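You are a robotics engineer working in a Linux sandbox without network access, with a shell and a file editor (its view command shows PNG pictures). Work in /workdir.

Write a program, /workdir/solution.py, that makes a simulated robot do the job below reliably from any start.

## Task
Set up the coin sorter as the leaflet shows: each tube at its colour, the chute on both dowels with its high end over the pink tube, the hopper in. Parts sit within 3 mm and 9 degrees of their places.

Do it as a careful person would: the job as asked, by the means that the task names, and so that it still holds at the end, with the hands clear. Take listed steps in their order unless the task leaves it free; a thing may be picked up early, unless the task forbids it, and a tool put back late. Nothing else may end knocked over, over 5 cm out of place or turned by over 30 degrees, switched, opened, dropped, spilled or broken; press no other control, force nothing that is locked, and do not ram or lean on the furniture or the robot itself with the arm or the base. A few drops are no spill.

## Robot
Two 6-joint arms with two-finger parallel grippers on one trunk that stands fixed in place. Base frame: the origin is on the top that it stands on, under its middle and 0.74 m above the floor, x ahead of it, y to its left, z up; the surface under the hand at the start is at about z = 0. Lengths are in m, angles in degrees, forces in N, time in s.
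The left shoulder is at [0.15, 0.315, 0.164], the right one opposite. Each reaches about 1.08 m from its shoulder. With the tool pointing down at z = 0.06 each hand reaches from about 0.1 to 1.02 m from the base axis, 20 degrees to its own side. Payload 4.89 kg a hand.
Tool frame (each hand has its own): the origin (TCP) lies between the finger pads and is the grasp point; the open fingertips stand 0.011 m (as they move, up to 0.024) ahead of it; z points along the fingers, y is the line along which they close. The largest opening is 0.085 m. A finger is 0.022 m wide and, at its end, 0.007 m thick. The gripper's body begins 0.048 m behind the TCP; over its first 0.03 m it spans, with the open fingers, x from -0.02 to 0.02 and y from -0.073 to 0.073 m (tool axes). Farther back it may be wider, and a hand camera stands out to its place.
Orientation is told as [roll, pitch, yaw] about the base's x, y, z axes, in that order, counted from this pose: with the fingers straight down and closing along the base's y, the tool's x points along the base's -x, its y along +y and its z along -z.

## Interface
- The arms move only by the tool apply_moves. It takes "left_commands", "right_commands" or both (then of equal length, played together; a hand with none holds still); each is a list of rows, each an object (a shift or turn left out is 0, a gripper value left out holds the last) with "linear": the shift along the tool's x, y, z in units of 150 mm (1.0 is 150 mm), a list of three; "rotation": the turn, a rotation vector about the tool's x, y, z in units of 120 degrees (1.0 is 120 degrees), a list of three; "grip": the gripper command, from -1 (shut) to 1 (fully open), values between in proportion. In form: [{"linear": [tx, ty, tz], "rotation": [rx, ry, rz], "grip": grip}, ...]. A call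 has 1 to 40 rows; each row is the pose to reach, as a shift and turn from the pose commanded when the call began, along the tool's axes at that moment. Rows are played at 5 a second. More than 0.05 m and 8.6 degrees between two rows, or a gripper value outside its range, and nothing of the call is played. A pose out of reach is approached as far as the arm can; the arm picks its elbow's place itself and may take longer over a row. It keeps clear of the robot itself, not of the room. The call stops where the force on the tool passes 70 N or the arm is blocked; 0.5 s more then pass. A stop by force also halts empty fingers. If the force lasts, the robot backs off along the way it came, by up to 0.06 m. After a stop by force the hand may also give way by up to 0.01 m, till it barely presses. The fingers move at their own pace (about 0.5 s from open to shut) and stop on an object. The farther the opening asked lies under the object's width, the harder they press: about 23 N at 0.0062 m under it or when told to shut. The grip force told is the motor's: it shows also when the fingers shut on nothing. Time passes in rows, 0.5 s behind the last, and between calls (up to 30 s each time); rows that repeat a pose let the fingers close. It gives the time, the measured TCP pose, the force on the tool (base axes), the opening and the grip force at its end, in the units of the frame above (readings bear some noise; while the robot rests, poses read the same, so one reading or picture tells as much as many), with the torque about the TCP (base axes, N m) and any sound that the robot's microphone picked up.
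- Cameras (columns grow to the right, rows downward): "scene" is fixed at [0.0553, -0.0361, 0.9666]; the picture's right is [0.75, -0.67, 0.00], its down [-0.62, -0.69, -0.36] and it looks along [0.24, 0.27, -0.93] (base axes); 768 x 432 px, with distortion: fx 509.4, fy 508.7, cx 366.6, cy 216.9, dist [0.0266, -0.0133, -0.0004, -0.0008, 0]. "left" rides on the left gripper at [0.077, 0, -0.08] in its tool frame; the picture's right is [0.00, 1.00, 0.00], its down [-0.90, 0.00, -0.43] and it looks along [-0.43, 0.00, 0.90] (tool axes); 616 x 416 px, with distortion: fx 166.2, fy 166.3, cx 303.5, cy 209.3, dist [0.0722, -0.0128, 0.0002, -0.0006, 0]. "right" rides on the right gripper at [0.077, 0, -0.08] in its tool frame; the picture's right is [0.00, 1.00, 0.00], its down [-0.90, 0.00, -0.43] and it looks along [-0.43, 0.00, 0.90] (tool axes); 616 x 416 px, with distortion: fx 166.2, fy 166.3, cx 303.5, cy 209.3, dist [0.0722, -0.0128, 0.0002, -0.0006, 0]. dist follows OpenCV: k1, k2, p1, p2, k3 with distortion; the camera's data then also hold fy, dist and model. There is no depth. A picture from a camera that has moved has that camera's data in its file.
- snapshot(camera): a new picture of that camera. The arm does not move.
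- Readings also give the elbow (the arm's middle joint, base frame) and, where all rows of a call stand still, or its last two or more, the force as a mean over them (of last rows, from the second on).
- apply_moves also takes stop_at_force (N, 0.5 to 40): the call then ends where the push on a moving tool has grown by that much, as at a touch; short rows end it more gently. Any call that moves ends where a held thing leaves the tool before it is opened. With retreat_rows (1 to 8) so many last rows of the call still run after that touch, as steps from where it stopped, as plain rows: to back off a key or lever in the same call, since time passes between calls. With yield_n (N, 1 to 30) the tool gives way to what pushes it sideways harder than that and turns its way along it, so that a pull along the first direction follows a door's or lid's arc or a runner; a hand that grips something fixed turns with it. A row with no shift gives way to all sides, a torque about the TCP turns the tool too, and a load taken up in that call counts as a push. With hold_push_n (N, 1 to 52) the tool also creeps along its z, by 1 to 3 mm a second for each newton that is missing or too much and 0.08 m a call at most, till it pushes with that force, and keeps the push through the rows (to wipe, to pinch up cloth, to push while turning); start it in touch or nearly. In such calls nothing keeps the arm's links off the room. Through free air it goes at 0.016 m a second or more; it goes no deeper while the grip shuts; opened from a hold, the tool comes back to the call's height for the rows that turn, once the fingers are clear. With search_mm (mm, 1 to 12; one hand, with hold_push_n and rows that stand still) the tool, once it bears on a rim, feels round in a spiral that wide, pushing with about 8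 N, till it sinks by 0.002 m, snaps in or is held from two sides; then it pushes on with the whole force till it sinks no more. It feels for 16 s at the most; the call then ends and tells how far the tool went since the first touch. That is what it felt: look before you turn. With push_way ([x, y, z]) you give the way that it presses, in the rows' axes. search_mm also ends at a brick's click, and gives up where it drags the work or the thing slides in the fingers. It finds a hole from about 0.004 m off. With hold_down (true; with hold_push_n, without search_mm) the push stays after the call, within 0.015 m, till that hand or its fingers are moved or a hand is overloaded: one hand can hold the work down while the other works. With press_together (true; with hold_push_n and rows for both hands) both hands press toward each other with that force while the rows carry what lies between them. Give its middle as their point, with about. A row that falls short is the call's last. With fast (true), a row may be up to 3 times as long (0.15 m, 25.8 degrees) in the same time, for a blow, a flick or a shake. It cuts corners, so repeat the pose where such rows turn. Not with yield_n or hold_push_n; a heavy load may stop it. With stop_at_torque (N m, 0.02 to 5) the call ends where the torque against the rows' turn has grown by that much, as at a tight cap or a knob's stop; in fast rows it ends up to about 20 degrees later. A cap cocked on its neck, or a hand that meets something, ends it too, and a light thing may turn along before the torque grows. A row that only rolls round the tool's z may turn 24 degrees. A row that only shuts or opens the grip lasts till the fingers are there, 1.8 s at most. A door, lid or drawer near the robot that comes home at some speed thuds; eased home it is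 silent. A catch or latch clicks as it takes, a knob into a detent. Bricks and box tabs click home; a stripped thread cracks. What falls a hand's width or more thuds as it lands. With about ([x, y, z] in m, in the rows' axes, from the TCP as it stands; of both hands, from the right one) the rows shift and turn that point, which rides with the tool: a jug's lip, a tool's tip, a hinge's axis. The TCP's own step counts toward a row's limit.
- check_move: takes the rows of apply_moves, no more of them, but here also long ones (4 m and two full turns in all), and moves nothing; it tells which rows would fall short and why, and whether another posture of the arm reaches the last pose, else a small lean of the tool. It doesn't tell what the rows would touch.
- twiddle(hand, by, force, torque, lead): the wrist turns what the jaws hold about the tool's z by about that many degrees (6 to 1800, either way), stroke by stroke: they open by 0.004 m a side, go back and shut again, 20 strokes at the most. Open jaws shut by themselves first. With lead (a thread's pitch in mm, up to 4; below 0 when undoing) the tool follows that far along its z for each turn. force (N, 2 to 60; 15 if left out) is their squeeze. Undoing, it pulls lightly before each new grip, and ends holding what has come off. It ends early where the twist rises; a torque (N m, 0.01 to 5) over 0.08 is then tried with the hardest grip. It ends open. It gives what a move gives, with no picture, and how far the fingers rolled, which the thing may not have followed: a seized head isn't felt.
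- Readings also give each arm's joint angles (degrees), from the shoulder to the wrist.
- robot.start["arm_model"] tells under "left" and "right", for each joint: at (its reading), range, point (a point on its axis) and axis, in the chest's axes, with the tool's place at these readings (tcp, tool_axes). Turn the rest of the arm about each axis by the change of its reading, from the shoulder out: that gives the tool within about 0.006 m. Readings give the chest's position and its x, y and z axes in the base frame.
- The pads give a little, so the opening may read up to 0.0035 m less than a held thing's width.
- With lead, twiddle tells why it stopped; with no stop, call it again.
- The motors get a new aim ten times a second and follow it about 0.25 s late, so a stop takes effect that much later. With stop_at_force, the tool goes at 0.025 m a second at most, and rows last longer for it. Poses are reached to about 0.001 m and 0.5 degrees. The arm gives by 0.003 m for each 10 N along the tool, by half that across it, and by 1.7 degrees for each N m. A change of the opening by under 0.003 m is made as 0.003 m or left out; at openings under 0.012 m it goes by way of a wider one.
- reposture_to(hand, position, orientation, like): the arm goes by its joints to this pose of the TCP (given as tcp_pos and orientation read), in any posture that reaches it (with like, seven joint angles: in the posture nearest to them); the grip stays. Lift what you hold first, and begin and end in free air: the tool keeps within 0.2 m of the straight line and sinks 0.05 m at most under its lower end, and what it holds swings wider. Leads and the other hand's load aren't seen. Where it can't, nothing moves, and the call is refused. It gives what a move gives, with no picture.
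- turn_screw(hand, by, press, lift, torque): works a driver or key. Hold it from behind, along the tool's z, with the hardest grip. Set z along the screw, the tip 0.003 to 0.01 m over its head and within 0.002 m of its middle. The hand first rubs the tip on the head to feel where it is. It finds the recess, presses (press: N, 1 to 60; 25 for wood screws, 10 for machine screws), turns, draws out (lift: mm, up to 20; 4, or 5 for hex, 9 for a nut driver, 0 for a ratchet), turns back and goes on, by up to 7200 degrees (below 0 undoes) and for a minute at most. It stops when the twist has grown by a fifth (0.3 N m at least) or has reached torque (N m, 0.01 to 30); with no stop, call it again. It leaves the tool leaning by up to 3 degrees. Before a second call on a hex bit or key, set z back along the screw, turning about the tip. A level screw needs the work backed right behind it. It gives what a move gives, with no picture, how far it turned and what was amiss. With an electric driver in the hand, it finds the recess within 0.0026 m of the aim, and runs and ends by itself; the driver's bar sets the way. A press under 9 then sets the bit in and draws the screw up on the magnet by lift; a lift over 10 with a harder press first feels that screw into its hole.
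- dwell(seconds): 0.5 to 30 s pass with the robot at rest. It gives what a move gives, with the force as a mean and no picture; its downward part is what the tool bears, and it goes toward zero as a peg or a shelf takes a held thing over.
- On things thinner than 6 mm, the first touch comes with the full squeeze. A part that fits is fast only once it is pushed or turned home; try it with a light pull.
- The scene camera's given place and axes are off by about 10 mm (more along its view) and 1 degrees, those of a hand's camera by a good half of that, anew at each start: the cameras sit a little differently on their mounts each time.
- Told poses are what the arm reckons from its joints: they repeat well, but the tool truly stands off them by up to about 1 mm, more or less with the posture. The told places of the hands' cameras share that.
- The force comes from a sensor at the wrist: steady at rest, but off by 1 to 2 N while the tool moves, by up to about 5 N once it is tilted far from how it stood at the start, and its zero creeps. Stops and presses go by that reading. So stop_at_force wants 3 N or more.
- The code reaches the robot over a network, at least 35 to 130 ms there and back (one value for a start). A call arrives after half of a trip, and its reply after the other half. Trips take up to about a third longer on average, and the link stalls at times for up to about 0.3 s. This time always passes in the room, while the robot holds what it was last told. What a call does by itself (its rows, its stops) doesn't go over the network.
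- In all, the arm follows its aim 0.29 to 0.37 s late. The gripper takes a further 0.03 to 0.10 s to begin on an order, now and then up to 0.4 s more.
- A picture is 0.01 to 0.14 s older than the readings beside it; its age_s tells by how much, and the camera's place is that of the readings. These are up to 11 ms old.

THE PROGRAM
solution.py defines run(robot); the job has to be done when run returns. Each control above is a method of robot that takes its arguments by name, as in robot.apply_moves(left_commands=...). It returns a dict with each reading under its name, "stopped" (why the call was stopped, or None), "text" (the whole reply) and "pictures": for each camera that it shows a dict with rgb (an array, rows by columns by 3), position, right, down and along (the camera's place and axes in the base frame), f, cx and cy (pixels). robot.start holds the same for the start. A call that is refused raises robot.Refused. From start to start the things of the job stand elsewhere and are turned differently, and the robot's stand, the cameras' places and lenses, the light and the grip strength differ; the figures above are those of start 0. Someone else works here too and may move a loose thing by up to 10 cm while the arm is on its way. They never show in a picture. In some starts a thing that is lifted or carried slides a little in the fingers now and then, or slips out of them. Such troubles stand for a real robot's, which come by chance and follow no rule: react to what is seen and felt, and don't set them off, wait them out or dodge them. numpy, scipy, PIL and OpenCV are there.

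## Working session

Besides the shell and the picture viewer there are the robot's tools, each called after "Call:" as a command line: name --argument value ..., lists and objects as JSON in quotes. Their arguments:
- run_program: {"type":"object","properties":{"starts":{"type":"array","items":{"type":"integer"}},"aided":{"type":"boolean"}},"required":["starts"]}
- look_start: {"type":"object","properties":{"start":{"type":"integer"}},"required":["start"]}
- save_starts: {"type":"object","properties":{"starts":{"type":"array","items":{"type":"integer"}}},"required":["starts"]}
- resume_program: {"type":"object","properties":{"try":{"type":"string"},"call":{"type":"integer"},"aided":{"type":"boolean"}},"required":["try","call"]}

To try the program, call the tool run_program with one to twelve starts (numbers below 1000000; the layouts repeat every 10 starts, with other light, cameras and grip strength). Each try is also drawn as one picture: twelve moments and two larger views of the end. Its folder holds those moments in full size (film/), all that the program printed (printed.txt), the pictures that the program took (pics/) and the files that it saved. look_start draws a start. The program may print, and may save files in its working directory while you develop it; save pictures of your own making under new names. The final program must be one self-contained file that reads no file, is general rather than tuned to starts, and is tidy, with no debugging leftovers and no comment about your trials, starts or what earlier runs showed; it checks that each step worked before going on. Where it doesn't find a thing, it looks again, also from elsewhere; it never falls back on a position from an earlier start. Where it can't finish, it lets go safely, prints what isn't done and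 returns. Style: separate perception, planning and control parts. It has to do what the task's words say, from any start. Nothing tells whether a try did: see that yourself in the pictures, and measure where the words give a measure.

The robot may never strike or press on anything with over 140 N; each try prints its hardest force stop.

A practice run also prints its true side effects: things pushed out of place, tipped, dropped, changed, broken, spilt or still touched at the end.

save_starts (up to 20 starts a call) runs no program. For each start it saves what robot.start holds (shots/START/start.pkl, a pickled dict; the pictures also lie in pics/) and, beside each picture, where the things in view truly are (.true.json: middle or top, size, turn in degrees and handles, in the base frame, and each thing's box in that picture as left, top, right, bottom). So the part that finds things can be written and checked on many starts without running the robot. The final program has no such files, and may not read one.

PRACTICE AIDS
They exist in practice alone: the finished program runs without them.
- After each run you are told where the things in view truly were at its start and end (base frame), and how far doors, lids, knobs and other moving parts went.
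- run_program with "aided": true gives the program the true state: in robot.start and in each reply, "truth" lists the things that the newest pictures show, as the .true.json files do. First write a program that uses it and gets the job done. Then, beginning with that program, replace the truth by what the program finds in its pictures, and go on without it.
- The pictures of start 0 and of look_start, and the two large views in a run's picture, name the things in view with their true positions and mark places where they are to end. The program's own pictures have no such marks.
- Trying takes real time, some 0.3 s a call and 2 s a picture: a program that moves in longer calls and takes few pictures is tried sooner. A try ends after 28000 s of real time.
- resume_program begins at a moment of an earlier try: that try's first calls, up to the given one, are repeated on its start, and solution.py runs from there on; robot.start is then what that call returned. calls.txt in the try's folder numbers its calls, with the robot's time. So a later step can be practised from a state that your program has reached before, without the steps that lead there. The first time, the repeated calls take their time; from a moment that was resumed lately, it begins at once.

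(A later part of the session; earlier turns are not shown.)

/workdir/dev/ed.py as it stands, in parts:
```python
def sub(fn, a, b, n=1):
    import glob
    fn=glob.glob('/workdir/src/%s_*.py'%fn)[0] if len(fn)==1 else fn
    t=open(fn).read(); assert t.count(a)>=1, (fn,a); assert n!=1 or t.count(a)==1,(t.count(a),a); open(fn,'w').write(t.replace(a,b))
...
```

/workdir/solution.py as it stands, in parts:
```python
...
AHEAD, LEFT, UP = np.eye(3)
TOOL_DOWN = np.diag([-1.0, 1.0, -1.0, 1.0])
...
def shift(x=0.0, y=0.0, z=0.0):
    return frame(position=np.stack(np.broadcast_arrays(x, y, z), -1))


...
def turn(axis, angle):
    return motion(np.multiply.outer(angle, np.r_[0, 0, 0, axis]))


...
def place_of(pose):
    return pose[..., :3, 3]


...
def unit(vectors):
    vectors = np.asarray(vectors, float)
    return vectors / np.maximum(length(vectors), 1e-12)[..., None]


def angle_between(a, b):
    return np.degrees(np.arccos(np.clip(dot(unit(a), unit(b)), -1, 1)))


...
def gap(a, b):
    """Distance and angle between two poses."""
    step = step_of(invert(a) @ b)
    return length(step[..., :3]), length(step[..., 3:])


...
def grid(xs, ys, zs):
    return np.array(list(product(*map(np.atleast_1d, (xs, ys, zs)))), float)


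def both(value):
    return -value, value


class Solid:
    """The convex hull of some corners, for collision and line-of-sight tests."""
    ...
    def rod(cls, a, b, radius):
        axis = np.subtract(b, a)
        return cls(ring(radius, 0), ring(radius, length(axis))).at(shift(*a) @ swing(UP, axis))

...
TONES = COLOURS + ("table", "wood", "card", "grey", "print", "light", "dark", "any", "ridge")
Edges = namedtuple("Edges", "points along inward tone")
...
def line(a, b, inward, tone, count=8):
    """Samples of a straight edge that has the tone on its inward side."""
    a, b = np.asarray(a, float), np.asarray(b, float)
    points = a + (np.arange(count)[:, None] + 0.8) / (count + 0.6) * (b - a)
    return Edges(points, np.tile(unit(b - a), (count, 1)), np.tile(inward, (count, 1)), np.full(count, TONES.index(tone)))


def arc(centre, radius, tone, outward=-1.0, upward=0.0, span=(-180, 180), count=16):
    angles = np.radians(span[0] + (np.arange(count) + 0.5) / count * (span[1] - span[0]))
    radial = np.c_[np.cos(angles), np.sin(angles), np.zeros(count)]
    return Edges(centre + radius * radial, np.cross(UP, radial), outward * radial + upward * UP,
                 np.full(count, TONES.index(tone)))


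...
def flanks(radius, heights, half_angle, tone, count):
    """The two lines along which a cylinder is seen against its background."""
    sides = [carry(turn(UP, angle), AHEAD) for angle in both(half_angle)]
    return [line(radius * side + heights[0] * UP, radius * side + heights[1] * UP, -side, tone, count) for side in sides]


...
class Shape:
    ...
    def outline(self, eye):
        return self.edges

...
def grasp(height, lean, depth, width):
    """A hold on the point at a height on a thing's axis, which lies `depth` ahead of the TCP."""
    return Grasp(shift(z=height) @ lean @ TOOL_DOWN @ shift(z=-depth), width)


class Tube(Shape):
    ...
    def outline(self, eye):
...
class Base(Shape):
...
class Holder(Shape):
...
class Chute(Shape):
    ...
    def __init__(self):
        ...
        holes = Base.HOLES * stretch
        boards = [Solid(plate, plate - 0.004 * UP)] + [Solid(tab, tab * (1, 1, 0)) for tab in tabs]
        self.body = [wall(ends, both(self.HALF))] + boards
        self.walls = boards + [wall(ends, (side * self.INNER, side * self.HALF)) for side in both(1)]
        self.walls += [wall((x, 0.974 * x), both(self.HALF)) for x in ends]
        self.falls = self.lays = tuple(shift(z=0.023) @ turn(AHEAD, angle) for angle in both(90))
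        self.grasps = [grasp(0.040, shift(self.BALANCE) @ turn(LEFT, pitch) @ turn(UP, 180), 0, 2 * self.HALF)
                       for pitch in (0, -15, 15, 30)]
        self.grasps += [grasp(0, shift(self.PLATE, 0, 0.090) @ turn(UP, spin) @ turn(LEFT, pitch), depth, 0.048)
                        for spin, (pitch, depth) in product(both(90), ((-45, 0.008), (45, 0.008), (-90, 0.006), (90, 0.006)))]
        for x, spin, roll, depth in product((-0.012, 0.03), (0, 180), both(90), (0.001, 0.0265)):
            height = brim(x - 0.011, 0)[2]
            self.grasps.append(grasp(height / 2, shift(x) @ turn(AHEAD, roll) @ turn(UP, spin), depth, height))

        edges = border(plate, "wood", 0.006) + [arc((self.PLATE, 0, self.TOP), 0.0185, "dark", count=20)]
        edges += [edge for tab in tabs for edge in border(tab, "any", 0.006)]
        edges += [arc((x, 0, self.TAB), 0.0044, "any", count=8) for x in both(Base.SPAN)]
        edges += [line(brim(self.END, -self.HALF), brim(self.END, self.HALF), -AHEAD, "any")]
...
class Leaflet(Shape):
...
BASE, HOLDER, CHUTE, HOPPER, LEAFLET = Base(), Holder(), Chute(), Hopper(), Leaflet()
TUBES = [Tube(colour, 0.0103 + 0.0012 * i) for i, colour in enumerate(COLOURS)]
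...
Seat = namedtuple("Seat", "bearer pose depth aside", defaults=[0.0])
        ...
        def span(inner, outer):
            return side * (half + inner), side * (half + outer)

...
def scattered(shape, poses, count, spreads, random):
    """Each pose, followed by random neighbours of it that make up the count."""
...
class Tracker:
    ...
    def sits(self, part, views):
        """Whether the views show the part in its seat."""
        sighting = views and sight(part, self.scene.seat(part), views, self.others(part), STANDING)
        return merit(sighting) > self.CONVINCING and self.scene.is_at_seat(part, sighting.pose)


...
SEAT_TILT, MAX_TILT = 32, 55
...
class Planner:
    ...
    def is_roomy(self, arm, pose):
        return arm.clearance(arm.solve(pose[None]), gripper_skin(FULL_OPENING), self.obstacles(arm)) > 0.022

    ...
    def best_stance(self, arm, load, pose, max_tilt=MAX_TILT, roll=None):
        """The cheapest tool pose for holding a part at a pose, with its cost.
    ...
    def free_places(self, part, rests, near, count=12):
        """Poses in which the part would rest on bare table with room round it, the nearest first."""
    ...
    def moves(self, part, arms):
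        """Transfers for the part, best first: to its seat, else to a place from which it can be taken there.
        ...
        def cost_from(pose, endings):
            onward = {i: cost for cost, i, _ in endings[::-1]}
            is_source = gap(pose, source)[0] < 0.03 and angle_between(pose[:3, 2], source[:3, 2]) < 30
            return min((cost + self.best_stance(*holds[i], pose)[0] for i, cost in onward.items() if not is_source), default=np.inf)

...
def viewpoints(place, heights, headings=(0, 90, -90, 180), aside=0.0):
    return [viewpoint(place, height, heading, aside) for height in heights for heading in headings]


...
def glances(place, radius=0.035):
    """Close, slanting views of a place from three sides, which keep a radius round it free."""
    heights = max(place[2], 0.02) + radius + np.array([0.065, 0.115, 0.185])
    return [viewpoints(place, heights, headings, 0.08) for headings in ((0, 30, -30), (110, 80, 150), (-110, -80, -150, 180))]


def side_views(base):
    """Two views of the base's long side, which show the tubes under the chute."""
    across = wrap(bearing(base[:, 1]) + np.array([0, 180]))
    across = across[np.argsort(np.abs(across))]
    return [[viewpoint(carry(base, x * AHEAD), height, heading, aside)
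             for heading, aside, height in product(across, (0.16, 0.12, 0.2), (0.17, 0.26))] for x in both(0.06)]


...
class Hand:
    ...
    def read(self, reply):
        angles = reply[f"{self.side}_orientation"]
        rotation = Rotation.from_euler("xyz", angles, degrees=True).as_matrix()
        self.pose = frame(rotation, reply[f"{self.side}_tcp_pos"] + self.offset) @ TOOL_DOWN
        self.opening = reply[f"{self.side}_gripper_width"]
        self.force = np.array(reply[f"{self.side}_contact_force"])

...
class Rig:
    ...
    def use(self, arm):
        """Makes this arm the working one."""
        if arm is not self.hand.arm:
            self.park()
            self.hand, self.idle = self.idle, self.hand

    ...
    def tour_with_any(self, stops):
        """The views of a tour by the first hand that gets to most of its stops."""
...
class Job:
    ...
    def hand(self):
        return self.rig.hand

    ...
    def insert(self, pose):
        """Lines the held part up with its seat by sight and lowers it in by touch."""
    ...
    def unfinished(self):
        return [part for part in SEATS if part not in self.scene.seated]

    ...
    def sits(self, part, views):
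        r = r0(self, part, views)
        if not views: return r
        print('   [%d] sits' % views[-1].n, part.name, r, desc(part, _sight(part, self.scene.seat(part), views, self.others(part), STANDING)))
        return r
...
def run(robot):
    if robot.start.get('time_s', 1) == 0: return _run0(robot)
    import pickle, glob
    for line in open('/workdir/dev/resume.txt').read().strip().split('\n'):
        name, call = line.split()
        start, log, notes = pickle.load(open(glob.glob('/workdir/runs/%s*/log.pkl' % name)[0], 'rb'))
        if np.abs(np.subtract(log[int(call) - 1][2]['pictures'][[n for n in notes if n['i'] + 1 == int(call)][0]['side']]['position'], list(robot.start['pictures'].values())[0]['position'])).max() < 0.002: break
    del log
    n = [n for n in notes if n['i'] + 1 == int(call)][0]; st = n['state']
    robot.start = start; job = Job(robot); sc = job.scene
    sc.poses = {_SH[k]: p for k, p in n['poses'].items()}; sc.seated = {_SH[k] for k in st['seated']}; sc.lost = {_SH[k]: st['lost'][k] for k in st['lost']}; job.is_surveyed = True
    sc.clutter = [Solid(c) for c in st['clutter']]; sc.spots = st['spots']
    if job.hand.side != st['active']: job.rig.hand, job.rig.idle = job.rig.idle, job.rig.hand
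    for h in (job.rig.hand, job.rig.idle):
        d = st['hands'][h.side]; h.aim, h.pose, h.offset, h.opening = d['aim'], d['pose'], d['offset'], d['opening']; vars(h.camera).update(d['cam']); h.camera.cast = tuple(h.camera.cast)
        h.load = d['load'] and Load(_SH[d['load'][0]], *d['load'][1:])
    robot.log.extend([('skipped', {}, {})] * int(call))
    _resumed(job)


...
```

```bash
cd /workdir; cat src/e_control.py src/f_job.py
```

```text
# ======================================================================================
# Control
# ======================================================================================

class Trouble(Exception):
    """A step did not work out; the job looks again and goes on from what it sees."""


class Missing(Trouble):
    """A thing has to be looked for; it was last known near `place`."""

    def __init__(self, shape, message, place):
        super().__init__(message)
        self.shape, self.place = shape, place


class Hopeless(Exception):
    """There is nothing left to try."""


class Hand:
    """Moves one gripper and keeps track of its commanded pose, its readings and its load."""

    ROW_SHIFT, ROW_TURN, ROWS_PER_CALL = 0.15, 120.0, 22
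    SQUEEZE = 0.009

    def __init__(self, robot, arm):
        self.robot, self.arm, self.side = robot, arm, arm.side
        picture = robot.start["pictures"][self.side]
        self.offset = place_of(told_pose(picture) @ invert(CAMERA_MOUNT)) - robot.start[f"{self.side}_tcp_pos"]
        self.camera = Camera()
        self.load = None
        self.read(robot.start)
        self.aim = self.pose

    def read(self, reply):
        angles = reply[f"{self.side}_orientation"]
        rotation = Rotation.from_euler("xyz", angles, degrees=True).as_matrix()
        self.pose = frame(rotation, reply[f"{self.side}_tcp_pos"] + self.offset) @ TOOL_DOWN
        self.opening = reply[f"{self.side}_gripper_width"]
        self.force = np.array(reply[f"{self.side}_contact_force"])

    def rows(self, poses):
        steps = step_of(invert(self.aim) @ np.asarray(poses))
        for before, step in zip(steps, steps[1:]):
            if length(step[3:] - before[3:]) > 180:
                step[3:] -= 360 * unit(step[3:])
        return [{"linear": (step[:3] / self.ROW_SHIFT).tolist(), "rotation": (step[3:] / self.ROW_TURN).tolist()}
                for step in steps]

    def send(self, rows, **options):
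        """Plays rows; tells whether they were stopped."""
        try:
            reply = self.robot.apply_moves(**{f"{self.side}_commands": rows}, **options)
        except self.robot.Refused as refusal:
            raise Trouble(f"the robot refused a move ({refusal})") from refusal
        self.read(reply)
        stopped = reply["stopped"] or ""
        if "measured one" in stopped:
            self.aim = self.pose
        if self.load and ("left the tool" in stopped or self.is_empty(self.load.width)):
            part, self.load = self.load.shape, None
            raise Missing(part, f"the {part.name} slipped out of the fingers", place_of(self.pose))
        return stopped

    def is_empty(self, width):
        return self.opening < width - self.SQUEEZE + 0.002

    def can_follow(self, *legs):
        picks = [np.unique(np.linspace(0, len(leg) - 1, 40 // len(legs)).round().astype(int)) for leg in legs]
        sparse = np.concatenate([leg[chosen] for leg, chosen in zip(legs, picks)])
        try:
            return "fall short" not in self.robot.check_move(**{f"{self.side}_commands": self.rows(sparse)})["text"]
        except self.robot.Refused:
            return False

    def follow(self, poses):
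        """Moves through free air and comes to rest at the last pose."""
        for part in np.array_split(poses, -(-len(poses) // self.ROWS_PER_CALL)):
            stopped = self.send(self.rows(np.concatenate([part, part[-1:], part[-1:]])))
            distance, angle = gap(part[-1], self.pose)
            if stopped or distance > 0.012 or angle > 4:
                self.aim = self.pose
                raise Trouble(f"the {self.side} hand did not get where it was sent")
            trust = 1.0 if distance > 0.0012 or angle > 0.6 else 0.6
            self.aim = part[-1] @ motion(trust * step_of(invert(part[-1]) @ self.pose))

    def go(self, pose, pitch=0.02):
        self.follow(straight(self.aim, pose, pitch, 5))

    def feel(self, pose, force, pitch=0.0015):
        """Moves toward the pose till it touches something; tells whether it did."""
        start = self.aim
        poses = straight(start, pose, max(pitch, gap(start, pose)[0] / 36))
        stopped = self.send(self.rows(np.concatenate([poses, poses[-1:]])), stop_at_force=force)
        if "measured one" not in stopped:
            way = place_of(pose) - place_of(start)
            share = np.clip(dot(place_of(self.pose) - place_of(start), way) / dot(way, way), 0, 1) if stopped else 1
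            self.aim = start @ motion(share * step_of(invert(start) @ pose))
        return bool(stopped)

    def search(self, radius, force):
        """Feels round for the hole under the load while pressing down."""
        self.send(self.rows([self.aim] * 3), hold_push_n=force, search_mm=1000 * radius,
                  push_way=(-self.aim[2, :3]).tolist())
        self.aim = self.pose

    def set_opening(self, opening):
        if abs(opening - self.opening) > 0.002:
            self.send([{"grip": float(2 * opening / FULL_OPENING - 1)}])

    def grip(self, load, pose):
        """Closes on a part that was seen at a pose; the fingers bring it to their middle."""
        self.set_opening(load.width - self.SQUEEZE)
        self.send([{}])
        if self.is_empty(load.width) or self.opening > load.width + 0.003:
            self.set_opening(opening_for(load.width))
            raise Missing(load.shape, f"the fingers did not close on the {load.shape.name}", place_of(self.pose))
        offset = step_of(invert(self.pose) @ pose @ invert(load.pose))
        self.load = load._replace(pose=motion(offset * (1, 0, 1, 0, 1, 0)) @ load.pose)

    def release(self):
        width, self.load = self.load.width, None
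        self.set_opening(opening_for(width))

    def rest(self, seconds):
        self.read(self.robot.dwell(seconds=seconds))

    def look(self, others=()):
        """A view from the hand's camera; `others` are solids that may hide things in it."""
        picture = self.robot.snapshot(camera=self.side)["pictures"][self.side]
        tool = told_pose(picture) @ invert(CAMERA_MOUNT)
        self.offset = self.offset + 0.2 * (place_of(tool) - place_of(self.pose))
        self.pose = tool
        return View(picture, self.camera, self.opening, others)


class Rig:
    """Moves the working hand about the scene while the other one is parked."""

    def __init__(self, robot, scene):
        chest, model = np.array(robot.start["chest position"]), robot.start["arm_model"]
        arms = [Arm(side, chest + model[side]["point"][0]) for side in ("left", "right")]
        self.hand, self.idle = (Hand(robot, arm) for arm in arms)
        self.scene, self.planner = scene, Planner(scene, arms)

    @property
    def arms(self):
        """The arms whose cameras can be trusted, the working one first."""
        return [hand.arm for hand in (self.hand, self.idle) if hand.camera.is_calibrated]

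    def way_to(self, goal, *onward, floor=0.0):
        """A free way to the pose which the robot can follow, and the onward legs after it; or None."""
        hand = self.hand
        ways = self.planner.routes(hand.arm, hand.aim, goal, hand.opening, hand.load, floor)
        return next((way for way in islice(ways, 4) if hand.can_follow(way, *onward)), None)

    def reach(self, goals, floor=0.0):
        """Goes to the first of the poses that it can, crossing over no lower than the floor; tells whether it did."""
        for goal in goals:
            way = self.way_to(goal, floor=floor)
            if way is not None:
                self.hand.follow(way)
                return True
        return False

    def travel(self, goal, floor=0.0):
        if not self.reach([goal], floor):
            raise Trouble(f"the {self.hand.side} hand has no free way")

    def park(self):
        self.travel(self.hand.arm.chain(self.hand.arm.parked[None])[1][0], SURVEY_HEIGHT)

    def use(self, arm):
        """Makes this arm the working one."""
        if arm is not self.hand.arm:
            self.park()
            self.hand, self.idle = self.idle, self.hand

    def look(self):
        arm = self.hand.arm
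        joints = arm.solve(self.hand.pose[None])[0]
        own = [arm.foot] if np.isnan(joints).any() else arm.solids(joints)[0][:4]
        return self.hand.look(own + MAST + self.idle.arm.solids(self.idle.arm.parked)[0])

    def tour(self, stops, floor=0.0):
        """A view from each stop that can be reached with room to spare; a stop is a list of poses to choose from."""
        views = []
        for goals in stops:
            if self.reach((goal for goal in goals if self.planner.is_roomy(self.hand.arm, goal)), floor):
                self.hand.set_opening(FULL_OPENING)
                views.append(self.look())
        return views

    def tour_with_any(self, stops):
        """The views of a tour by the first hand that gets to most of its stops."""
        views = []
        for arm in self.arms:
            if len(views) <= len(stops) / 2:
                self.use(arm)
                views += self.tour(stops)
        return views


# ======================================================================================
# The job
# ======================================================================================

class Scout:
    """Moves a hand's camera about to find the things and to check on them."""

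    def __init__(self, rig, tracker):
        self.rig, self.tracker, self.scene = rig, tracker, tracker.scene

    def survey(self):
        """Finds the things, and calibrates each camera that can get to the base."""
        views, tried = [], set()
        for attempt in range(6):
            self.rig.use(self.rig.idle.arm)
            if self.rig.hand.camera.is_calibrated:
                continue
            overview = self.rig.tour(overviews(self.rig.hand.side, attempt // 2), SURVEY_HEIGHT)
            views += overview
            if overview:
                self.tracker.find(BASE, overview)
                self.tracker.find(LEAFLET, views[-9:])
            if BASE in self.scene.poses and (LEAFLET in self.scene.poses or attempt > 2):
                views += self.calibrate()
                tried.add(self.rig.hand)
            if len(tried) == 2 and self.rig.arms:
                break
        views = [view for view in views if view.camera.is_calibrated]
        if not views:
            raise Trouble("no camera gets a steady view of the base")
        for shape in (LEAFLET, HOLDER, CHUTE, HOPPER, *TUBES[::-1]):
            self.tracker.find(shape, views)
        self.scene.clutter = find_clutter(views, self.scene.solids())
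        self.scene.spots = find_bare_spots(views, self.scene.solids())
        for part in set(SEATS) - set(self.scene.poses):
            self.scene.lose(part, self.scene.middle(BASE) - 0.15 * AHEAD)

    def calibrate(self):
        """Learns how the working hand's camera sits; gives views of the base and of what is round it."""
        for _ in range(3):
            views = self.rig.tour(calibration_poses(self.scene.poses[BASE]))
            if len(views) < 3:
                break
            if self.tracker.calibrate(views):
                return views[::2] + self.rig.tour(surroundings(self.scene.middle(BASE)))
            views = self.rig.tour([viewpoints(self.scene.middle(BASE), (0.24, SURVEY_HEIGHT))])
            if views:
                self.tracker.confirm(BASE, views)
        return []

    def hunt(self, shape):
        """Looks for a thing from more and more places, the nearest first, with either hand."""
        near, screens = self.scene.lost[shape], list(self.scene.clutter)
        area, bar = (around(near, 0.2), Tracker.CONVINCING) if shape is BASE else (WORK_AREA, Tracker.PROMISING)
        for stops in lookouts(near):
            views = []
            for stop in stops:
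                arm = next((arm for arm in self.rig.arms if any(self.rig.planner.is_roomy(arm, goal) for goal in stop)), None)
                self.rig.use(arm or self.rig.hand.arm)
                for view in self.rig.tour([stop], SURVEY_HEIGHT):
                    views = views[-2:] + [view]
                    self.tracker.watch(view, shape)
                    if len(views) > 1 and self.tracker.find(shape, views, area, True, bar, screens):
                        place = self.scene.middle(shape)
                        if self.inspect(shape):
                            return
                        screens.append(Solid.box(*(np.add(x, both(0.02)) for x in place)))
        raise Hopeless(f"the {shape.name} is not to be seen")

    def inspect(self, shape):
        """Makes out from close by how a thing that was found rests; tells whether it is really there."""
        place = self.scene.middle(shape)
        views = self.rig.tour_with_any(side_views(self.scene.poses[BASE]) if shape is BASE else glances(place, shape.radius_round))
        for view in views:
            self.tracker.watch(view, shape)
        if not views or not self.tracker.find(shape, views, around(place, 0.05), fallen=True):
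            self.scene.lose(shape, place)
        elif shape in SEATS and length(place_of(self.scene.poses[shape] - self.scene.seat(shape))) < 0.02:
            if self.tracker.confirm(SEATS[shape].bearer, views) and self.tracker.sits(shape, views):
                self.scene.settle(shape)
        return shape not in self.scene.lost

    def review(self, parts):
        """Checks from the side and from above that parts still sit right, and from closer by where in doubt."""
        stops = side_views(self.scene.poses[BASE])
        if HOPPER in parts:
            stops += [viewpoints(self.scene.middle(HOPPER), (0.27, 0.32), aside=0.06)]
        views = self.rig.tour_with_any(stops)
        if not views or not self.tracker.confirm(BASE, views):
            raise Missing(BASE, "the base is not where it was", self.scene.middle(BASE))
        for part in parts:
            place = self.scene.middle(part)
            if not self.tracker.sits(part, views) and not self.tracker.sits(part, self.rig.tour_with_any(glances(place))):
                raise Missing(part, f"the {part.name} does not sit right", place)

    def check_load(self):
        hand = self.rig.hand
        view = self.rig.look()
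        if hand.load:
            hand.load = self.tracker.held(hand.load, view)
        return view

    def observe(self, shape):
        """Looks at a thing from where the hand is; gives the motion from where it was believed to be."""
        before, view, load = self.scene.poses[shape], self.check_load(), self.rig.hand.load
        if not self.tracker.confirm(shape, [view]):
            missing = BASE if shape in self.scene.seated else shape
            raise Missing(missing, f"the {shape.name} is not where it was", self.scene.middle(missing))
        self.tracker.watch(view, shape, load and load.shape)
        return shape.movement(before, self.scene.poses[shape])


class Job:
    """Takes each part to its seat in the leaflet's order, and mends what goes wrong on the way."""

    ROUNDS_PER_PART = 14

    def __init__(self, robot):
        self.scene = Scene()
        self.tracker = Tracker(self.scene)
        self.rig = Rig(robot, self.scene)
        self.planner, self.scout = self.rig.planner, Scout(self.rig, self.tracker)
        self.rounds = Counter()
        self.is_surveyed = self.is_checked = False

    @property
    def hand(self):
        return self.rig.hand

    def tool_for(self, pose, height=0.0):
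        """The tool pose that has the held part at a height over a pose."""
        return raised(pose @ invert(self.hand.load.pose), height)

    def approach(self, part, may_seat):
        """Brings a hand over the part for the best transfer that the robot can follow through."""
        transfers = (transfer for transfer in self.planner.moves(part, self.rig.arms) if may_seat or not transfer.to_seat)
        for transfer in transfers:
            _, arm, load, pick, place, _ = transfer
            lifted, opening = raised(pick, HOVER), opening_for(load.width)
            carrying = next(self.planner.routes(arm, lifted, raised(place, HOVER), load.width, load), None)
            if carrying is None:
                continue
            self.rig.use(arm)
            self.hand.set_opening(min(opening, self.hand.opening))
            over = self.planner.over(part, self.scene.poses[part], pick)
            way = self.rig.way_to(over, np.array([pick, lifted]), np.concatenate([carrying, [place]]))
            if way is not None:
                self.hand.follow(way)
                self.hand.set_opening(opening)
                return transfer
        raise Missing(part, f"no hand can bring the {part.name} to its place", self.scene.middle(part))

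    def pick(self, part, may_seat):
        """Takes the part up; gives the transfer that its grasp was chosen for."""
        for _ in range(4):
            transfer = self.approach(part, may_seat)
            self.planner.setbacks.append(transfer.pick)
            pick = self.scout.observe(part) @ transfer.pick
            distance, angle = gap(pick, transfer.pick)
            if distance < 0.006 and angle < 8 and self.planner.can_descend(self.hand.arm, transfer.load, pick):
                break
            self.planner.setbacks.pop()
        else:
            raise Missing(part, f"the {part.name} does not stay where it is", self.scene.middle(part))
        self.hand.go(withdrawn(pick, HOVER - 0.01))
        if self.hand.feel(pick, 5, 0.004):
            raise Missing(part, f"the fingers met something on their way to the {part.name}", place_of(pick))
        pick = self.scout.observe(part) @ pick
        distance, angle = gap(pick, self.hand.pose)
        if distance > 0.007 or angle > 10:
            raise Trouble(f"the {part.name} is not between the fingers")
        if distance > 0.0012:
            self.hand.go(pick)
        self.hand.grip(transfer.load, pick @ transfer.load.pose)
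        self.planner.setbacks.pop()
        self.hand.go(raised(self.hand.aim, HOVER), 0.01)
        self.scout.check_load()
        return transfer

    def let_go(self):
        self.scene.put(self.hand.load.shape, self.hand.pose @ self.hand.load.pose)
        self.hand.release()
        self.hand.go(raised(self.hand.aim, HOVER), 0.012)

    def set_down(self, pose):
        """Stands or lays the held part on the table."""
        part = self.hand.load.shape
        self.rig.travel(self.tool_for(pose, HOVER))
        self.scout.check_load()
        self.hand.go(self.tool_for(pose, 0.012), 0.012)
        self.hand.feel(self.tool_for(pose, -0.008), 3.5, 0.001)
        self.let_go()
        self.scene.put(part, pose)
        self.scout.observe(part)

    def insert(self, pose):
        """Lines the held part up with its seat by sight and lowers it in by touch."""
        part = self.hand.load.shape
        bearer, _, depth, aside = SEATS[part]
        on_bearer = invert(self.scene.poses[bearer]) @ pose

        def tool_at(height, side=0.0):
            return self.tool_for(self.scene.poses[bearer] @ shift(abs(side) / 3, side) @ on_bearer, height)

        def is_down():
            return self.hand.pose[2, 3] < tool_at(0.0035)[2, 3]

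        def line_up():
            for _ in range(3):
                stands = sorted((tool_at(HOVER, side) for side in both(aside)), key=lambda tool: tool[0, 3])
                if not self.rig.reach(stands):
                    raise Trouble(f"there is no way to bring the {part.name} over its seat")
                if gap(self.scout.observe(bearer) @ self.hand.pose, self.hand.pose)[0] < 0.008:
                    break
            self.rig.travel(tool_at(HOVER))
            self.hand.go(tool_at(depth + 0.008), 0.012)
            if aside:
                self.scout.check_load()
            else:
                self.scout.observe(bearer)
            self.hand.go(tool_at(depth + 0.004))

        def lower():
            for force in (4, 8):
                if not self.hand.feel(tool_at(-0.009), force):
                    return False
                if is_down():
                    return True
            self.hand.search(0.004, 8)
            return is_down()

        for _ in range(3):
            line_up()
            if lower():
                break
            self.hand.go(raised(self.hand.aim, HOVER - depth), 0.008)
            self.scout.check_load()
        else:
            raise Trouble(f"the {part.name} does not go in")
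        self.let_go()
        self.scene.settle(part)
        if not self.tracker.sits(part, [self.rig.look()]):
            self.scout.review([part])

    def put_away(self):
        """Frees the hand of its load: on bare table, or else gently on whatever is under it."""
        for pose in islice(self.planner.resting_places(self.hand.arm, self.hand.load, self.hand.pose), 10):
            if self.rig.way_to(self.tool_for(pose, HOVER), self.tool_for(pose)[None]) is not None:
                return self.set_down(pose)
        part = self.hand.load.shape
        for _ in range(4):
            if self.hand.feel(raised(self.hand.aim, -0.07), 3.5):
                break
        self.let_go()
        self.scene.lose(part, place_of(self.hand.pose))

    def back_off(self):
        """After trouble: lets things come to rest, draws the hand up and empties it."""
        self.hand.rest(1.5)
        if self.hand.pose[2, 3] < 0.25:
            self.hand.go(raised(self.hand.aim, 0.04), 0.01)
        if self.hand.load:
            self.put_away()

    def work_on(self, part):
        """One round of work toward seating the part; with no part left, the last check."""
        if not self.is_surveyed:
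            self.scout.survey()
            self.is_surveyed = True
        for shape in (BASE, CHUTE, HOPPER, *TUBES):
            if shape in self.scene.lost:
                self.scout.hunt(shape)
        if part is None:
            self.scout.review([CHUTE, HOPPER])
            self.is_checked = True
        elif part not in self.scene.seated:
            covers_tubes = part is CHUTE and self.scene.touches(CHUTE, BASE)
            if part is CHUTE and not covers_tubes:
                self.scout.review(TUBES)
            transfer = self.pick(part, may_seat=not covers_tubes)
            (self.insert if transfer.to_seat else self.set_down)(transfer.place @ transfer.load.pose)

    def unfinished(self):
        return [part for part in SEATS if part not in self.scene.seated]

    def next_part(self):
        """The tubes come first; a troublesome one waits for the others, which may be in its way."""
        return min(self.unfinished(), key=lambda part: self.rounds[part] // 4 if part in TUBES else np.inf, default=None)

    def assemble(self):
        troubled = False
        while not self.is_checked:
            part = self.next_part()
            self.rounds[part] += 1
            if self.rounds[part] > self.ROUNDS_PER_PART:
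                raise Hopeless("too many attempts have failed")
            try:
                if troubled:
                    self.back_off()
                troubled = False
                self.work_on(part)
            except Trouble as trouble:
                print(f"Trouble: {trouble}.")
                troubled = True
                if isinstance(trouble, Missing):
                    self.scene.lose(trouble.shape, trouble.place)

    def finish(self):
        """Leaves the hands empty and clear, and tells how far the job got."""
        for action in ([] if self.is_checked else [self.back_off]) + [self.rig.park]:
            try:
                action()
            except Trouble as trouble:
                print(f"Trouble: {trouble}.")
        if self.is_checked:
            print("The coin sorter is set up.")
        else:
            print("Not done: " + (", ".join(part.name for part in self.unfinished()) or "the last check") + ".")


def run(robot):
    job = Job(robot)
    try:
        job.assemble()
    except Hopeless as reason:
        print(f"Giving up: {reason}.")
    finally:
        job.finish()
```

```bash
cd /workdir; cat dev/build.py; python dev/build.py final; python -m pyflakes solution.py 2>&1 | head; python - <<'E'
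import re,ast,collections
s=open('/workdir/solution.py').read()
t=ast.parse(s)
names=collections.Counter(re.findall(r'[A-Za-z_][A-Za-z_0-9]*',s))
defs=set()
for n in ast.walk(t):
    if isinstance(n,(ast.FunctionDef,ast.ClassDef)): defs.add(n.name)
    elif isinstance(n,ast.Name) and isinstance(n.ctx,ast.Store): defs.add(n.id)
    elif isinstance(n,ast.Attribute) and isinstance(n.ctx,ast.Store): defs.add(n.attr)
    elif isinstance(n,ast.alias): defs.add(n.asname or n.name)
    elif isinstance(n,ast.arg): defs.add(n.arg)
print([d for d in defs if names[d]<2])
L=s.splitlines()
print(len(L), max(map(len,L)), [(i+1,len(l)) for i,l in enumerate(L) if len(l)>120])
print([l for l in L if l.strip().startswith('#') and '====' not in l])
E
```

```text
"""build.py [final | dev [extra files]]: concatenates src/ into solution.py"""
import sys, glob, os
os.chdir('/workdir')
text = ''.join(open(f).read() for f in sorted(glob.glob('src/?_*.py')))
open('dev/sol.py', 'w').write(text)
mode = sys.argv[1] if len(sys.argv) > 1 else 'lib'
if mode == 'dev':
    for f in sys.argv[2:] + ['dev/recorder.py']:
        text += '\n\n' + open(f).read()
if mode != 'lib':
    open('solution.py', 'w').write(text)
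print(mode, text.count('\n'), 'lines')
final 1915 lines
python3.13: No module named pyflakes
['run']
1915 135 [(201, 122), (224, 121), (297, 124), (325, 126), (356, 125), (431, 126), (469, 131), (470, 135), (484, 124), (504, 129), (505, 123), (887, 122), (1112, 129), (1209, 122), (1292, 135), (1311, 135), (1323, 132), (1366, 126), (1379, 132), (1380, 123), (1645, 126), (1660, 131), (1680, 122), (1723, 122), (1875, 121)]
['# Geometry', '# Models of the things and of the gripper', "# Each part's place on the thing that bears it, how deep it sinks in to get there,", '# and how far aside it has to be held for the camera to see past it.', '# Perception', '# How far a fit may leave its first guess: shifts and turns along the axes of its pivot.', '# Colours as log(red / green) and log(blue / green): the palest and the deepest shade, and a spread.', '# Planning', "# The room's walls are not looked for: the arms stay this side of the work's far edge and of their own feet.", '# Control', '# The job']
```

```bash
cd /workdir; awk 'length>120 {print FILENAME":"FNR": "$0}' src/*.py; cat dev/ed.py
```

```text
src/b_models.py:19:     return Edges(points, np.tile(unit(b - a), (count, 1)), np.tile(inward, (count, 1)), np.full(count, TONES.index(tone)))
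src/b_models.py:42:     return [line(radius * side + heights[0] * UP, radius * side + heights[1] * UP, -side, tone, count) for side in sides]
src/b_models.py:115:         self.falls = (lying, shift(z=Holder.TOP) @ lying, shift(z=Base.TOP) @ lying, shift(z=self.HEIGHT) @ turn(LEFT, 180),
src/b_models.py:143:             edges += flanks(radius, (0.004, low), half, "any", 6) + [arc(0.003 * UP, radius, self.colour, 0, -1, both(60), 8)]
src/b_models.py:174:             edges += [arc(self.HEIGHT * UP, self.BORE, "any", span=near), arc(self.BAND * UP, self.RADIUS, "any", span=near)]
src/b_models.py:249:                         for spin, (pitch, depth) in product(both(90), ((-45, 0.008), (45, 0.008), (-90, 0.006), (90, 0.006)))]
src/b_models.py:287:         blank = np.vstack([grid(across, (0.008, 0.148), 0), grid((-0.185, -0.085), (0.06, 0.1), 0), grid(0.14, (0.025, 0.105), 0)])
src/b_models.py:288:         drawn = np.vstack([grid((-0.03, 0, 0.03), (0.038, 0.07), 0), grid((0.11, 0.14, 0.17), 0.08, 0), grid((-0.15, -0.11), 0.18, 0)])
src/b_models.py:302: SEATS = {tube: Seat(BASE, shift(x, 0, Base.FLOOR), Base.TOP - Base.FLOOR) for tube, x in zip(TUBES[::-1], Base.HOLES[::-1])}
src/b_models.py:322:         solids += [Solid(grid(both(0.011), span(0, 0.007), tip), grid(both(0.011), span(0, 0.014), (tip - 0.006, tip - 0.0375))),
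src/b_models.py:323:                    Solid(grid(both(0.0145), span(0.005, 0.03), tip - 0.036), grid(both(0.02), span(0, 0.014), tip - 0.052),
src/c_perception.py:323:         poses = scattered(shape, np.array([sighting.pose for sighting in sightings]), 16 // kept, 0.005 * freedom, random)
src/d_planning.py:82:         links = [Solid.rod(a, b + radius * unit(b - a), radius) for a, b, radius in zip(corners[0], corners[0, 1:], self.GIRTHS)]
src/d_planning.py:179:         """The direct way, ways that swing round last or first, and ways that do their turning over some place near by."""
src/d_planning.py:262:             stances = [self.best_stance(arm, load, pose, MAX_TILT + 5) for pose in self.free_places(load.shape, rests, place_of(tool))]
src/d_planning.py:281:             stances = [(onward, i, *self.best_stance(*hold, pose, max_tilt)) for onward, pose in goals for i, hold in enumerate(holds)]
src/d_planning.py:293:             return min((cost + self.best_stance(*holds[i], pose)[0] for i, cost in onward.items() if not is_source), default=np.inf)
src/d_planning.py:336:     return [viewpoints(place, heights, headings, 0.08) for headings in ((0, 30, -30), (110, 80, 150), (-110, -80, -150, 180))]
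src/d_planning.py:349:     stances = [(0.06, 0, 0, 0.14), (-0.06, 180, 0, 0.14), (0, 90, 0, 0.15), (0, -90, 0, 0.15), (0, 0, 30, 0.17), (0, 180, 30, 0.17)]
src/d_planning.py:350:     return [[base @ shift(x, 0, z + rise) @ turn(UP, heading) @ turn(LEFT, -pitch) @ TOOL_DOWN for rise in (0, 0.04, 0.08)]
src/f_job.py:60:                 arm = next((arm for arm in self.rig.arms if any(self.rig.planner.is_roomy(arm, goal) for goal in stop)), None)
src/f_job.py:75:         views = self.rig.tour_with_any(side_views(self.scene.poses[BASE]) if shape is BASE else glances(place, shape.radius_round))
src/f_job.py:95:             if not self.tracker.sits(part, views) and not self.tracker.sits(part, self.rig.tour_with_any(glances(place))):
src/f_job.py:138:         transfers = (transfer for transfer in self.planner.moves(part, self.rig.arms) if may_seat or not transfer.to_seat)
src/f_job.py:290:         return min(self.unfinished(), key=lambda part: self.rounds[part] // 4 if part in TUBES else np.inf, default=None)
def sub(fn, a, b, n=1):
    import glob
    fn=glob.glob('/workdir/src/%s_*.py'%fn)[0] if len(fn)==1 else fn
    t=open(fn).read(); assert t.count(a)>=1, (fn,a); assert n!=1 or t.count(a)==1,(t.count(a),a); open(fn,'w').write(t.replace(a,b))
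def cut(fn, a, b, new=''):
    """replace from marker a up to (not including) marker b"""
    import glob
    fn=glob.glob('/workdir/src/%s_*.py'%fn)[0] if len(fn)==1 else fn
    t=open(fn).read(); assert t.count(a)==1,(t.count(a),a); i=t.index(a); j=len(t) if b is None else t.index(b,i+len(a)); open(fn,'w').write(t[:i]+new+t[j:])
```

```bash
cd /workdir; cp -r src /tmp/src_before_wrap; cat > dev/wrap.py <<'E'
import sys; sys.path.insert(0,'/workdir/dev')
from ed import sub
sub('b','''    return Edges(points, np.tile(unit(b - a), (count, 1)), np.tile(inward, (count, 1)), np.full(count, TONES.index(tone)))''',
'''    return Edges(points, np.tile(unit(b - a), (count, 1)), np.tile(inward, (count, 1)),
                 np.full(count, TONES.index(tone)))''')
sub('b','''    return [line(radius * side + heights[0] * UP, radius * side + heights[1] * UP, -side, tone, count) for side in sides]''',
'''    return [line(*(radius * side + z * UP for z in heights), -side, tone, count) for side in sides]''')
sub('b','''        self.falls = (lying, shift(z=Holder.TOP) @ lying, shift(z=Base.TOP) @ lying, shift(z=self.HEIGHT) @ turn(LEFT, 180),
                      shift(z=Holder.TOP), shift(z=Base.FLOOR), shift(z=Base.TOP))''',
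'''        self.falls = (lying, shift(z=Holder.TOP) @ lying, shift(z=Base.TOP) @ lying,
                      shift(z=self.HEIGHT) @ turn(LEFT, 180), shift(z=Holder.TOP), shift(z=Base.FLOOR),
                      shift(z=Base.TOP))''')
sub('b','''            edges += flanks(radius, (0.004, low), half, "any", 6) + [arc(0.003 * UP, radius, self.colour, 0, -1, both(60), 8)]''',
'''            edges += flanks(radius, (0.004, low), half, "any", 6)
            edges.append(arc(0.003 * UP, radius, self.colour, 0, -1, both(60), 8))''')
sub('b','''            edges += [arc(self.HEIGHT * UP, self.BORE, "any", span=near), arc(self.BAND * UP, self.RADIUS, "any", span=near)]''',
'''            edges += [arc(self.HEIGHT * UP, self.BORE, "any", span=near),
                      arc(self.BAND * UP, self.RADIUS, "any", span=near)]''')
sub('b','''        self.grasps += [grasp(0, shift(self.PLATE, 0, 0.090) @ turn(UP, spin) @ turn(LEFT, pitch), depth, 0.048)
                        for spin, (pitch, depth) in product(both(90), ((-45, 0.008), (45, 0.008), (-90, 0.006), (90, 0.006)))]''',
'''        leans = (-45, 0.008), (45, 0.008), (-90, 0.006), (90, 0.006)
        self.grasps += [grasp(0, shift(self.PLATE, 0, 0.090) @ turn(UP, spin) @ turn(LEFT, pitch), depth, 0.048)
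                        for spin, (pitch, depth) in product(both(90), leans)]''')
sub('b','''        blank = np.vstack([grid(across, (0.008, 0.148), 0), grid((-0.185, -0.085), (0.06, 0.1), 0), grid(0.14, (0.025, 0.105), 0)])
        drawn = np.vstack([grid((-0.03, 0, 0.03), (0.038, 0.07), 0), grid((0.11, 0.14, 0.17), 0.08, 0), grid((-0.15, -0.11), 0.18, 0)])''',
'''        blank = np.vstack([grid(across, (0.008, 0.148), 0), grid((-0.185, -0.085), (0.06, 0.1), 0),
                           grid(0.14, (0.025, 0.105), 0)])
        drawn = np.vstack([grid((-0.03, 0, 0.03), (0.038, 0.07), 0), grid((0.11, 0.14, 0.17), 0.08, 0),
                           grid((-0.15, -0.11), 0.18, 0)])''')
sub('b','''SEATS = {tube: Seat(BASE, shift(x, 0, Base.FLOOR), Base.TOP - Base.FLOOR) for tube, x in zip(TUBES[::-1], Base.HOLES[::-1])}''',
'''SEATS = {tube: Seat(BASE, shift(x, 0, Base.FLOOR), Base.TOP - Base.FLOOR)
         for tube, x in zip(TUBES[::-1], Base.HOLES[::-1])}''')
sub('b','''        solids += [Solid(grid(both(0.011), span(0, 0.007), tip), grid(both(0.011), span(0, 0.014), (tip - 0.006, tip - 0.0375))),
                   Solid(grid(both(0.0145), span(0.005, 0.03), tip - 0.036), grid(both(0.02), span(0, 0.014), tip - 0.052),
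''','''        solids += [Solid(grid(both(0.011), span(0, 0.007), tip),
                         grid(both(0.011), span(0, 0.014), (tip - 0.006, tip - 0.0375))),
                   Solid(grid(both(0.0145), span(0.005, 0.03), tip - 0.036),
                         grid(both(0.02), span(0, 0.014), tip - 0.052),
''')
sub('c','''        poses = scattered(shape, np.array([sighting.pose for sighting in sightings]), 16 // kept, 0.005 * freedom, random)''',
'''        poses = np.array([sighting.pose for sighting in sightings])
        poses = scattered(shape, poses, 16 // kept, 0.005 * freedom, random)''')
sub('d','''        links = [Solid.rod(a, b + radius * unit(b - a), radius) for a, b, radius in zip(corners[0], corners[0, 1:], self.GIRTHS)]''',
'''        links = [Solid.rod(a, b + radius * unit(b - a), radius)
                 for a, b, radius in zip(corners[0], corners[0, 1:], self.GIRTHS)]''')
sub('d','''"""The direct way, ways that swing round last or first, and ways that do their turning over some place near by."""''',
'''"""The direct way, ways that swing round last or first, and ways that turn over some place near by."""''')
sub('d','''            stances = [self.best_stance(arm, load, pose, MAX_TILT + 5) for pose in self.free_places(load.shape, rests, place_of(tool))]''',
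'''            poses = self.free_places(load.shape, rests, place_of(tool))
            stances = [self.best_stance(arm, load, pose, MAX_TILT + 5) for pose in poses]''')
sub('d','''            stances = [(onward, i, *self.best_stance(*hold, pose, max_tilt)) for onward, pose in goals for i, hold in enumerate(holds)]''',
'''            stances = [(onward, i, *self.best_stance(*hold, pose, max_tilt))
                       for onward, pose in goals for i, hold in enumerate(holds)]''')
sub('d','''            onward = {i: cost for cost, i, _ in endings[::-1]}
            is_source = gap(pose, source)[0] < 0.03 and angle_between(pose[:3, 2], source[:3, 2]) < 30
            return min((cost + self.best_stance(*holds[i], pose)[0] for i, cost in onward.items() if not is_source), default=np.inf)''',
'''            if gap(pose, source)[0] < 0.03 and angle_between(pose[:3, 2], source[:3, 2]) < 30:
                return np.inf
            onward = {i: cost for cost, i, _ in endings[::-1]}
            return min((cost + self.best_stance(*holds[i], pose)[0] for i, cost in onward.items()), default=np.inf)''')
sub('d','''    return [viewpoints(place, heights, headings, 0.08) for headings in ((0, 30, -30), (110, 80, 150), (-110, -80, -150, 180))]''',
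'''    sides = (0, 30, -30), (110, 80, 150), (-110, -80, -150, 180)
    return [viewpoints(place, heights, headings, 0.08) for headings in sides]''')
sub('d','''    stances = [(0.06, 0, 0, 0.14), (-0.06, 180, 0, 0.14), (0, 90, 0, 0.15), (0, -90, 0, 0.15), (0, 0, 30, 0.17), (0, 180, 30, 0.17)]
    return [[base @ shift(x, 0, z + rise) @ turn(UP, heading) @ turn(LEFT, -pitch) @ TOOL_DOWN for rise in (0, 0.04, 0.08)]
            for x, heading, pitch, z in stances]''',
'''    stances = [(0.06, 0, 0, 0.14), (-0.06, 180, 0, 0.14), (0, 90, 0, 0.15), (0, -90, 0, 0.15),
               (0, 0, 30, 0.17), (0, 180, 30, 0.17)]
    return [[base @ shift(x, 0, z + rise) @ turn(UP, heading) @ turn(LEFT, -pitch) @ TOOL_DOWN
             for rise in (0, 0.04, 0.08)] for x, heading, pitch, z in stances]''')
sub('f','''                arm = next((arm for arm in self.rig.arms if any(self.rig.planner.is_roomy(arm, goal) for goal in stop)), None)
                self.rig.use(arm or self.rig.hand.arm)''',
'''                able = (arm for arm in self.rig.arms if any(self.rig.planner.is_roomy(arm, goal) for goal in stop))
                self.rig.use(next(able, self.rig.hand.arm))''')
sub('f','''        views = self.rig.tour_with_any(side_views(self.scene.poses[BASE]) if shape is BASE else glances(place, shape.radius_round))''',
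'''        stops = side_views(self.scene.poses[BASE]) if shape is BASE else glances(place, shape.radius_round)
        views = self.rig.tour_with_any(stops)''')
sub('f','''            if not self.tracker.sits(part, views) and not self.tracker.sits(part, self.rig.tour_with_any(glances(place))):''',
'''            if not (self.tracker.sits(part, views) or self.tracker.sits(part, self.rig.tour_with_any(glances(place)))):''')
sub('f','''        transfers = (transfer for transfer in self.planner.moves(part, self.rig.arms) if may_seat or not transfer.to_seat)
        for transfer in transfers:
            _, arm, load, pick, place, _ = transfer
''','''        for transfer in self.planner.moves(part, self.rig.arms):
            _, arm, load, pick, place, to_seat = transfer
            if to_seat and not may_seat:
                continue
''')
sub('f','''        return min(self.unfinished(), key=lambda part: self.rounds[part] // 4 if part in TUBES else np.inf, default=None)''',
'''        def turn_of(part):
            return self.rounds[part] // 4 if part in TUBES else np.inf

        return min(self.unfinished(), key=turn_of, default=None)''')
E
python dev/wrap.py; awk 'length>120 {print FILENAME":"FNR": "$0}' src/*.py; python dev/build.py final; python -c "
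import importlib.util,sys,time
t=time.time()
sp=importlib.util.spec_from_file_location('s','/workdir/solution.py');m=importlib.util.module_from_spec(sp);sp.loader.exec_module(m);print('ok',time.time()-t)
import numpy as np
print(len(m.TUBES[0].outline(np.array([0.1,0,0.05])).points))"; grep -n "open(\|pickle\|truth\|print(" solution.py
```

```text
final 1937 lines
ok 0.46061277389526367
94
1912:                print(f"Trouble: {trouble}.")
1923:                print(f"Trouble: {trouble}.")
1925:            print("The coin sorter is set up.")
1927:            print("Not done: " + (", ".join(part.name for part in self.unfinished()) or "the last check") + ".")
1935:        print(f"Giving up: {reason}.")
```

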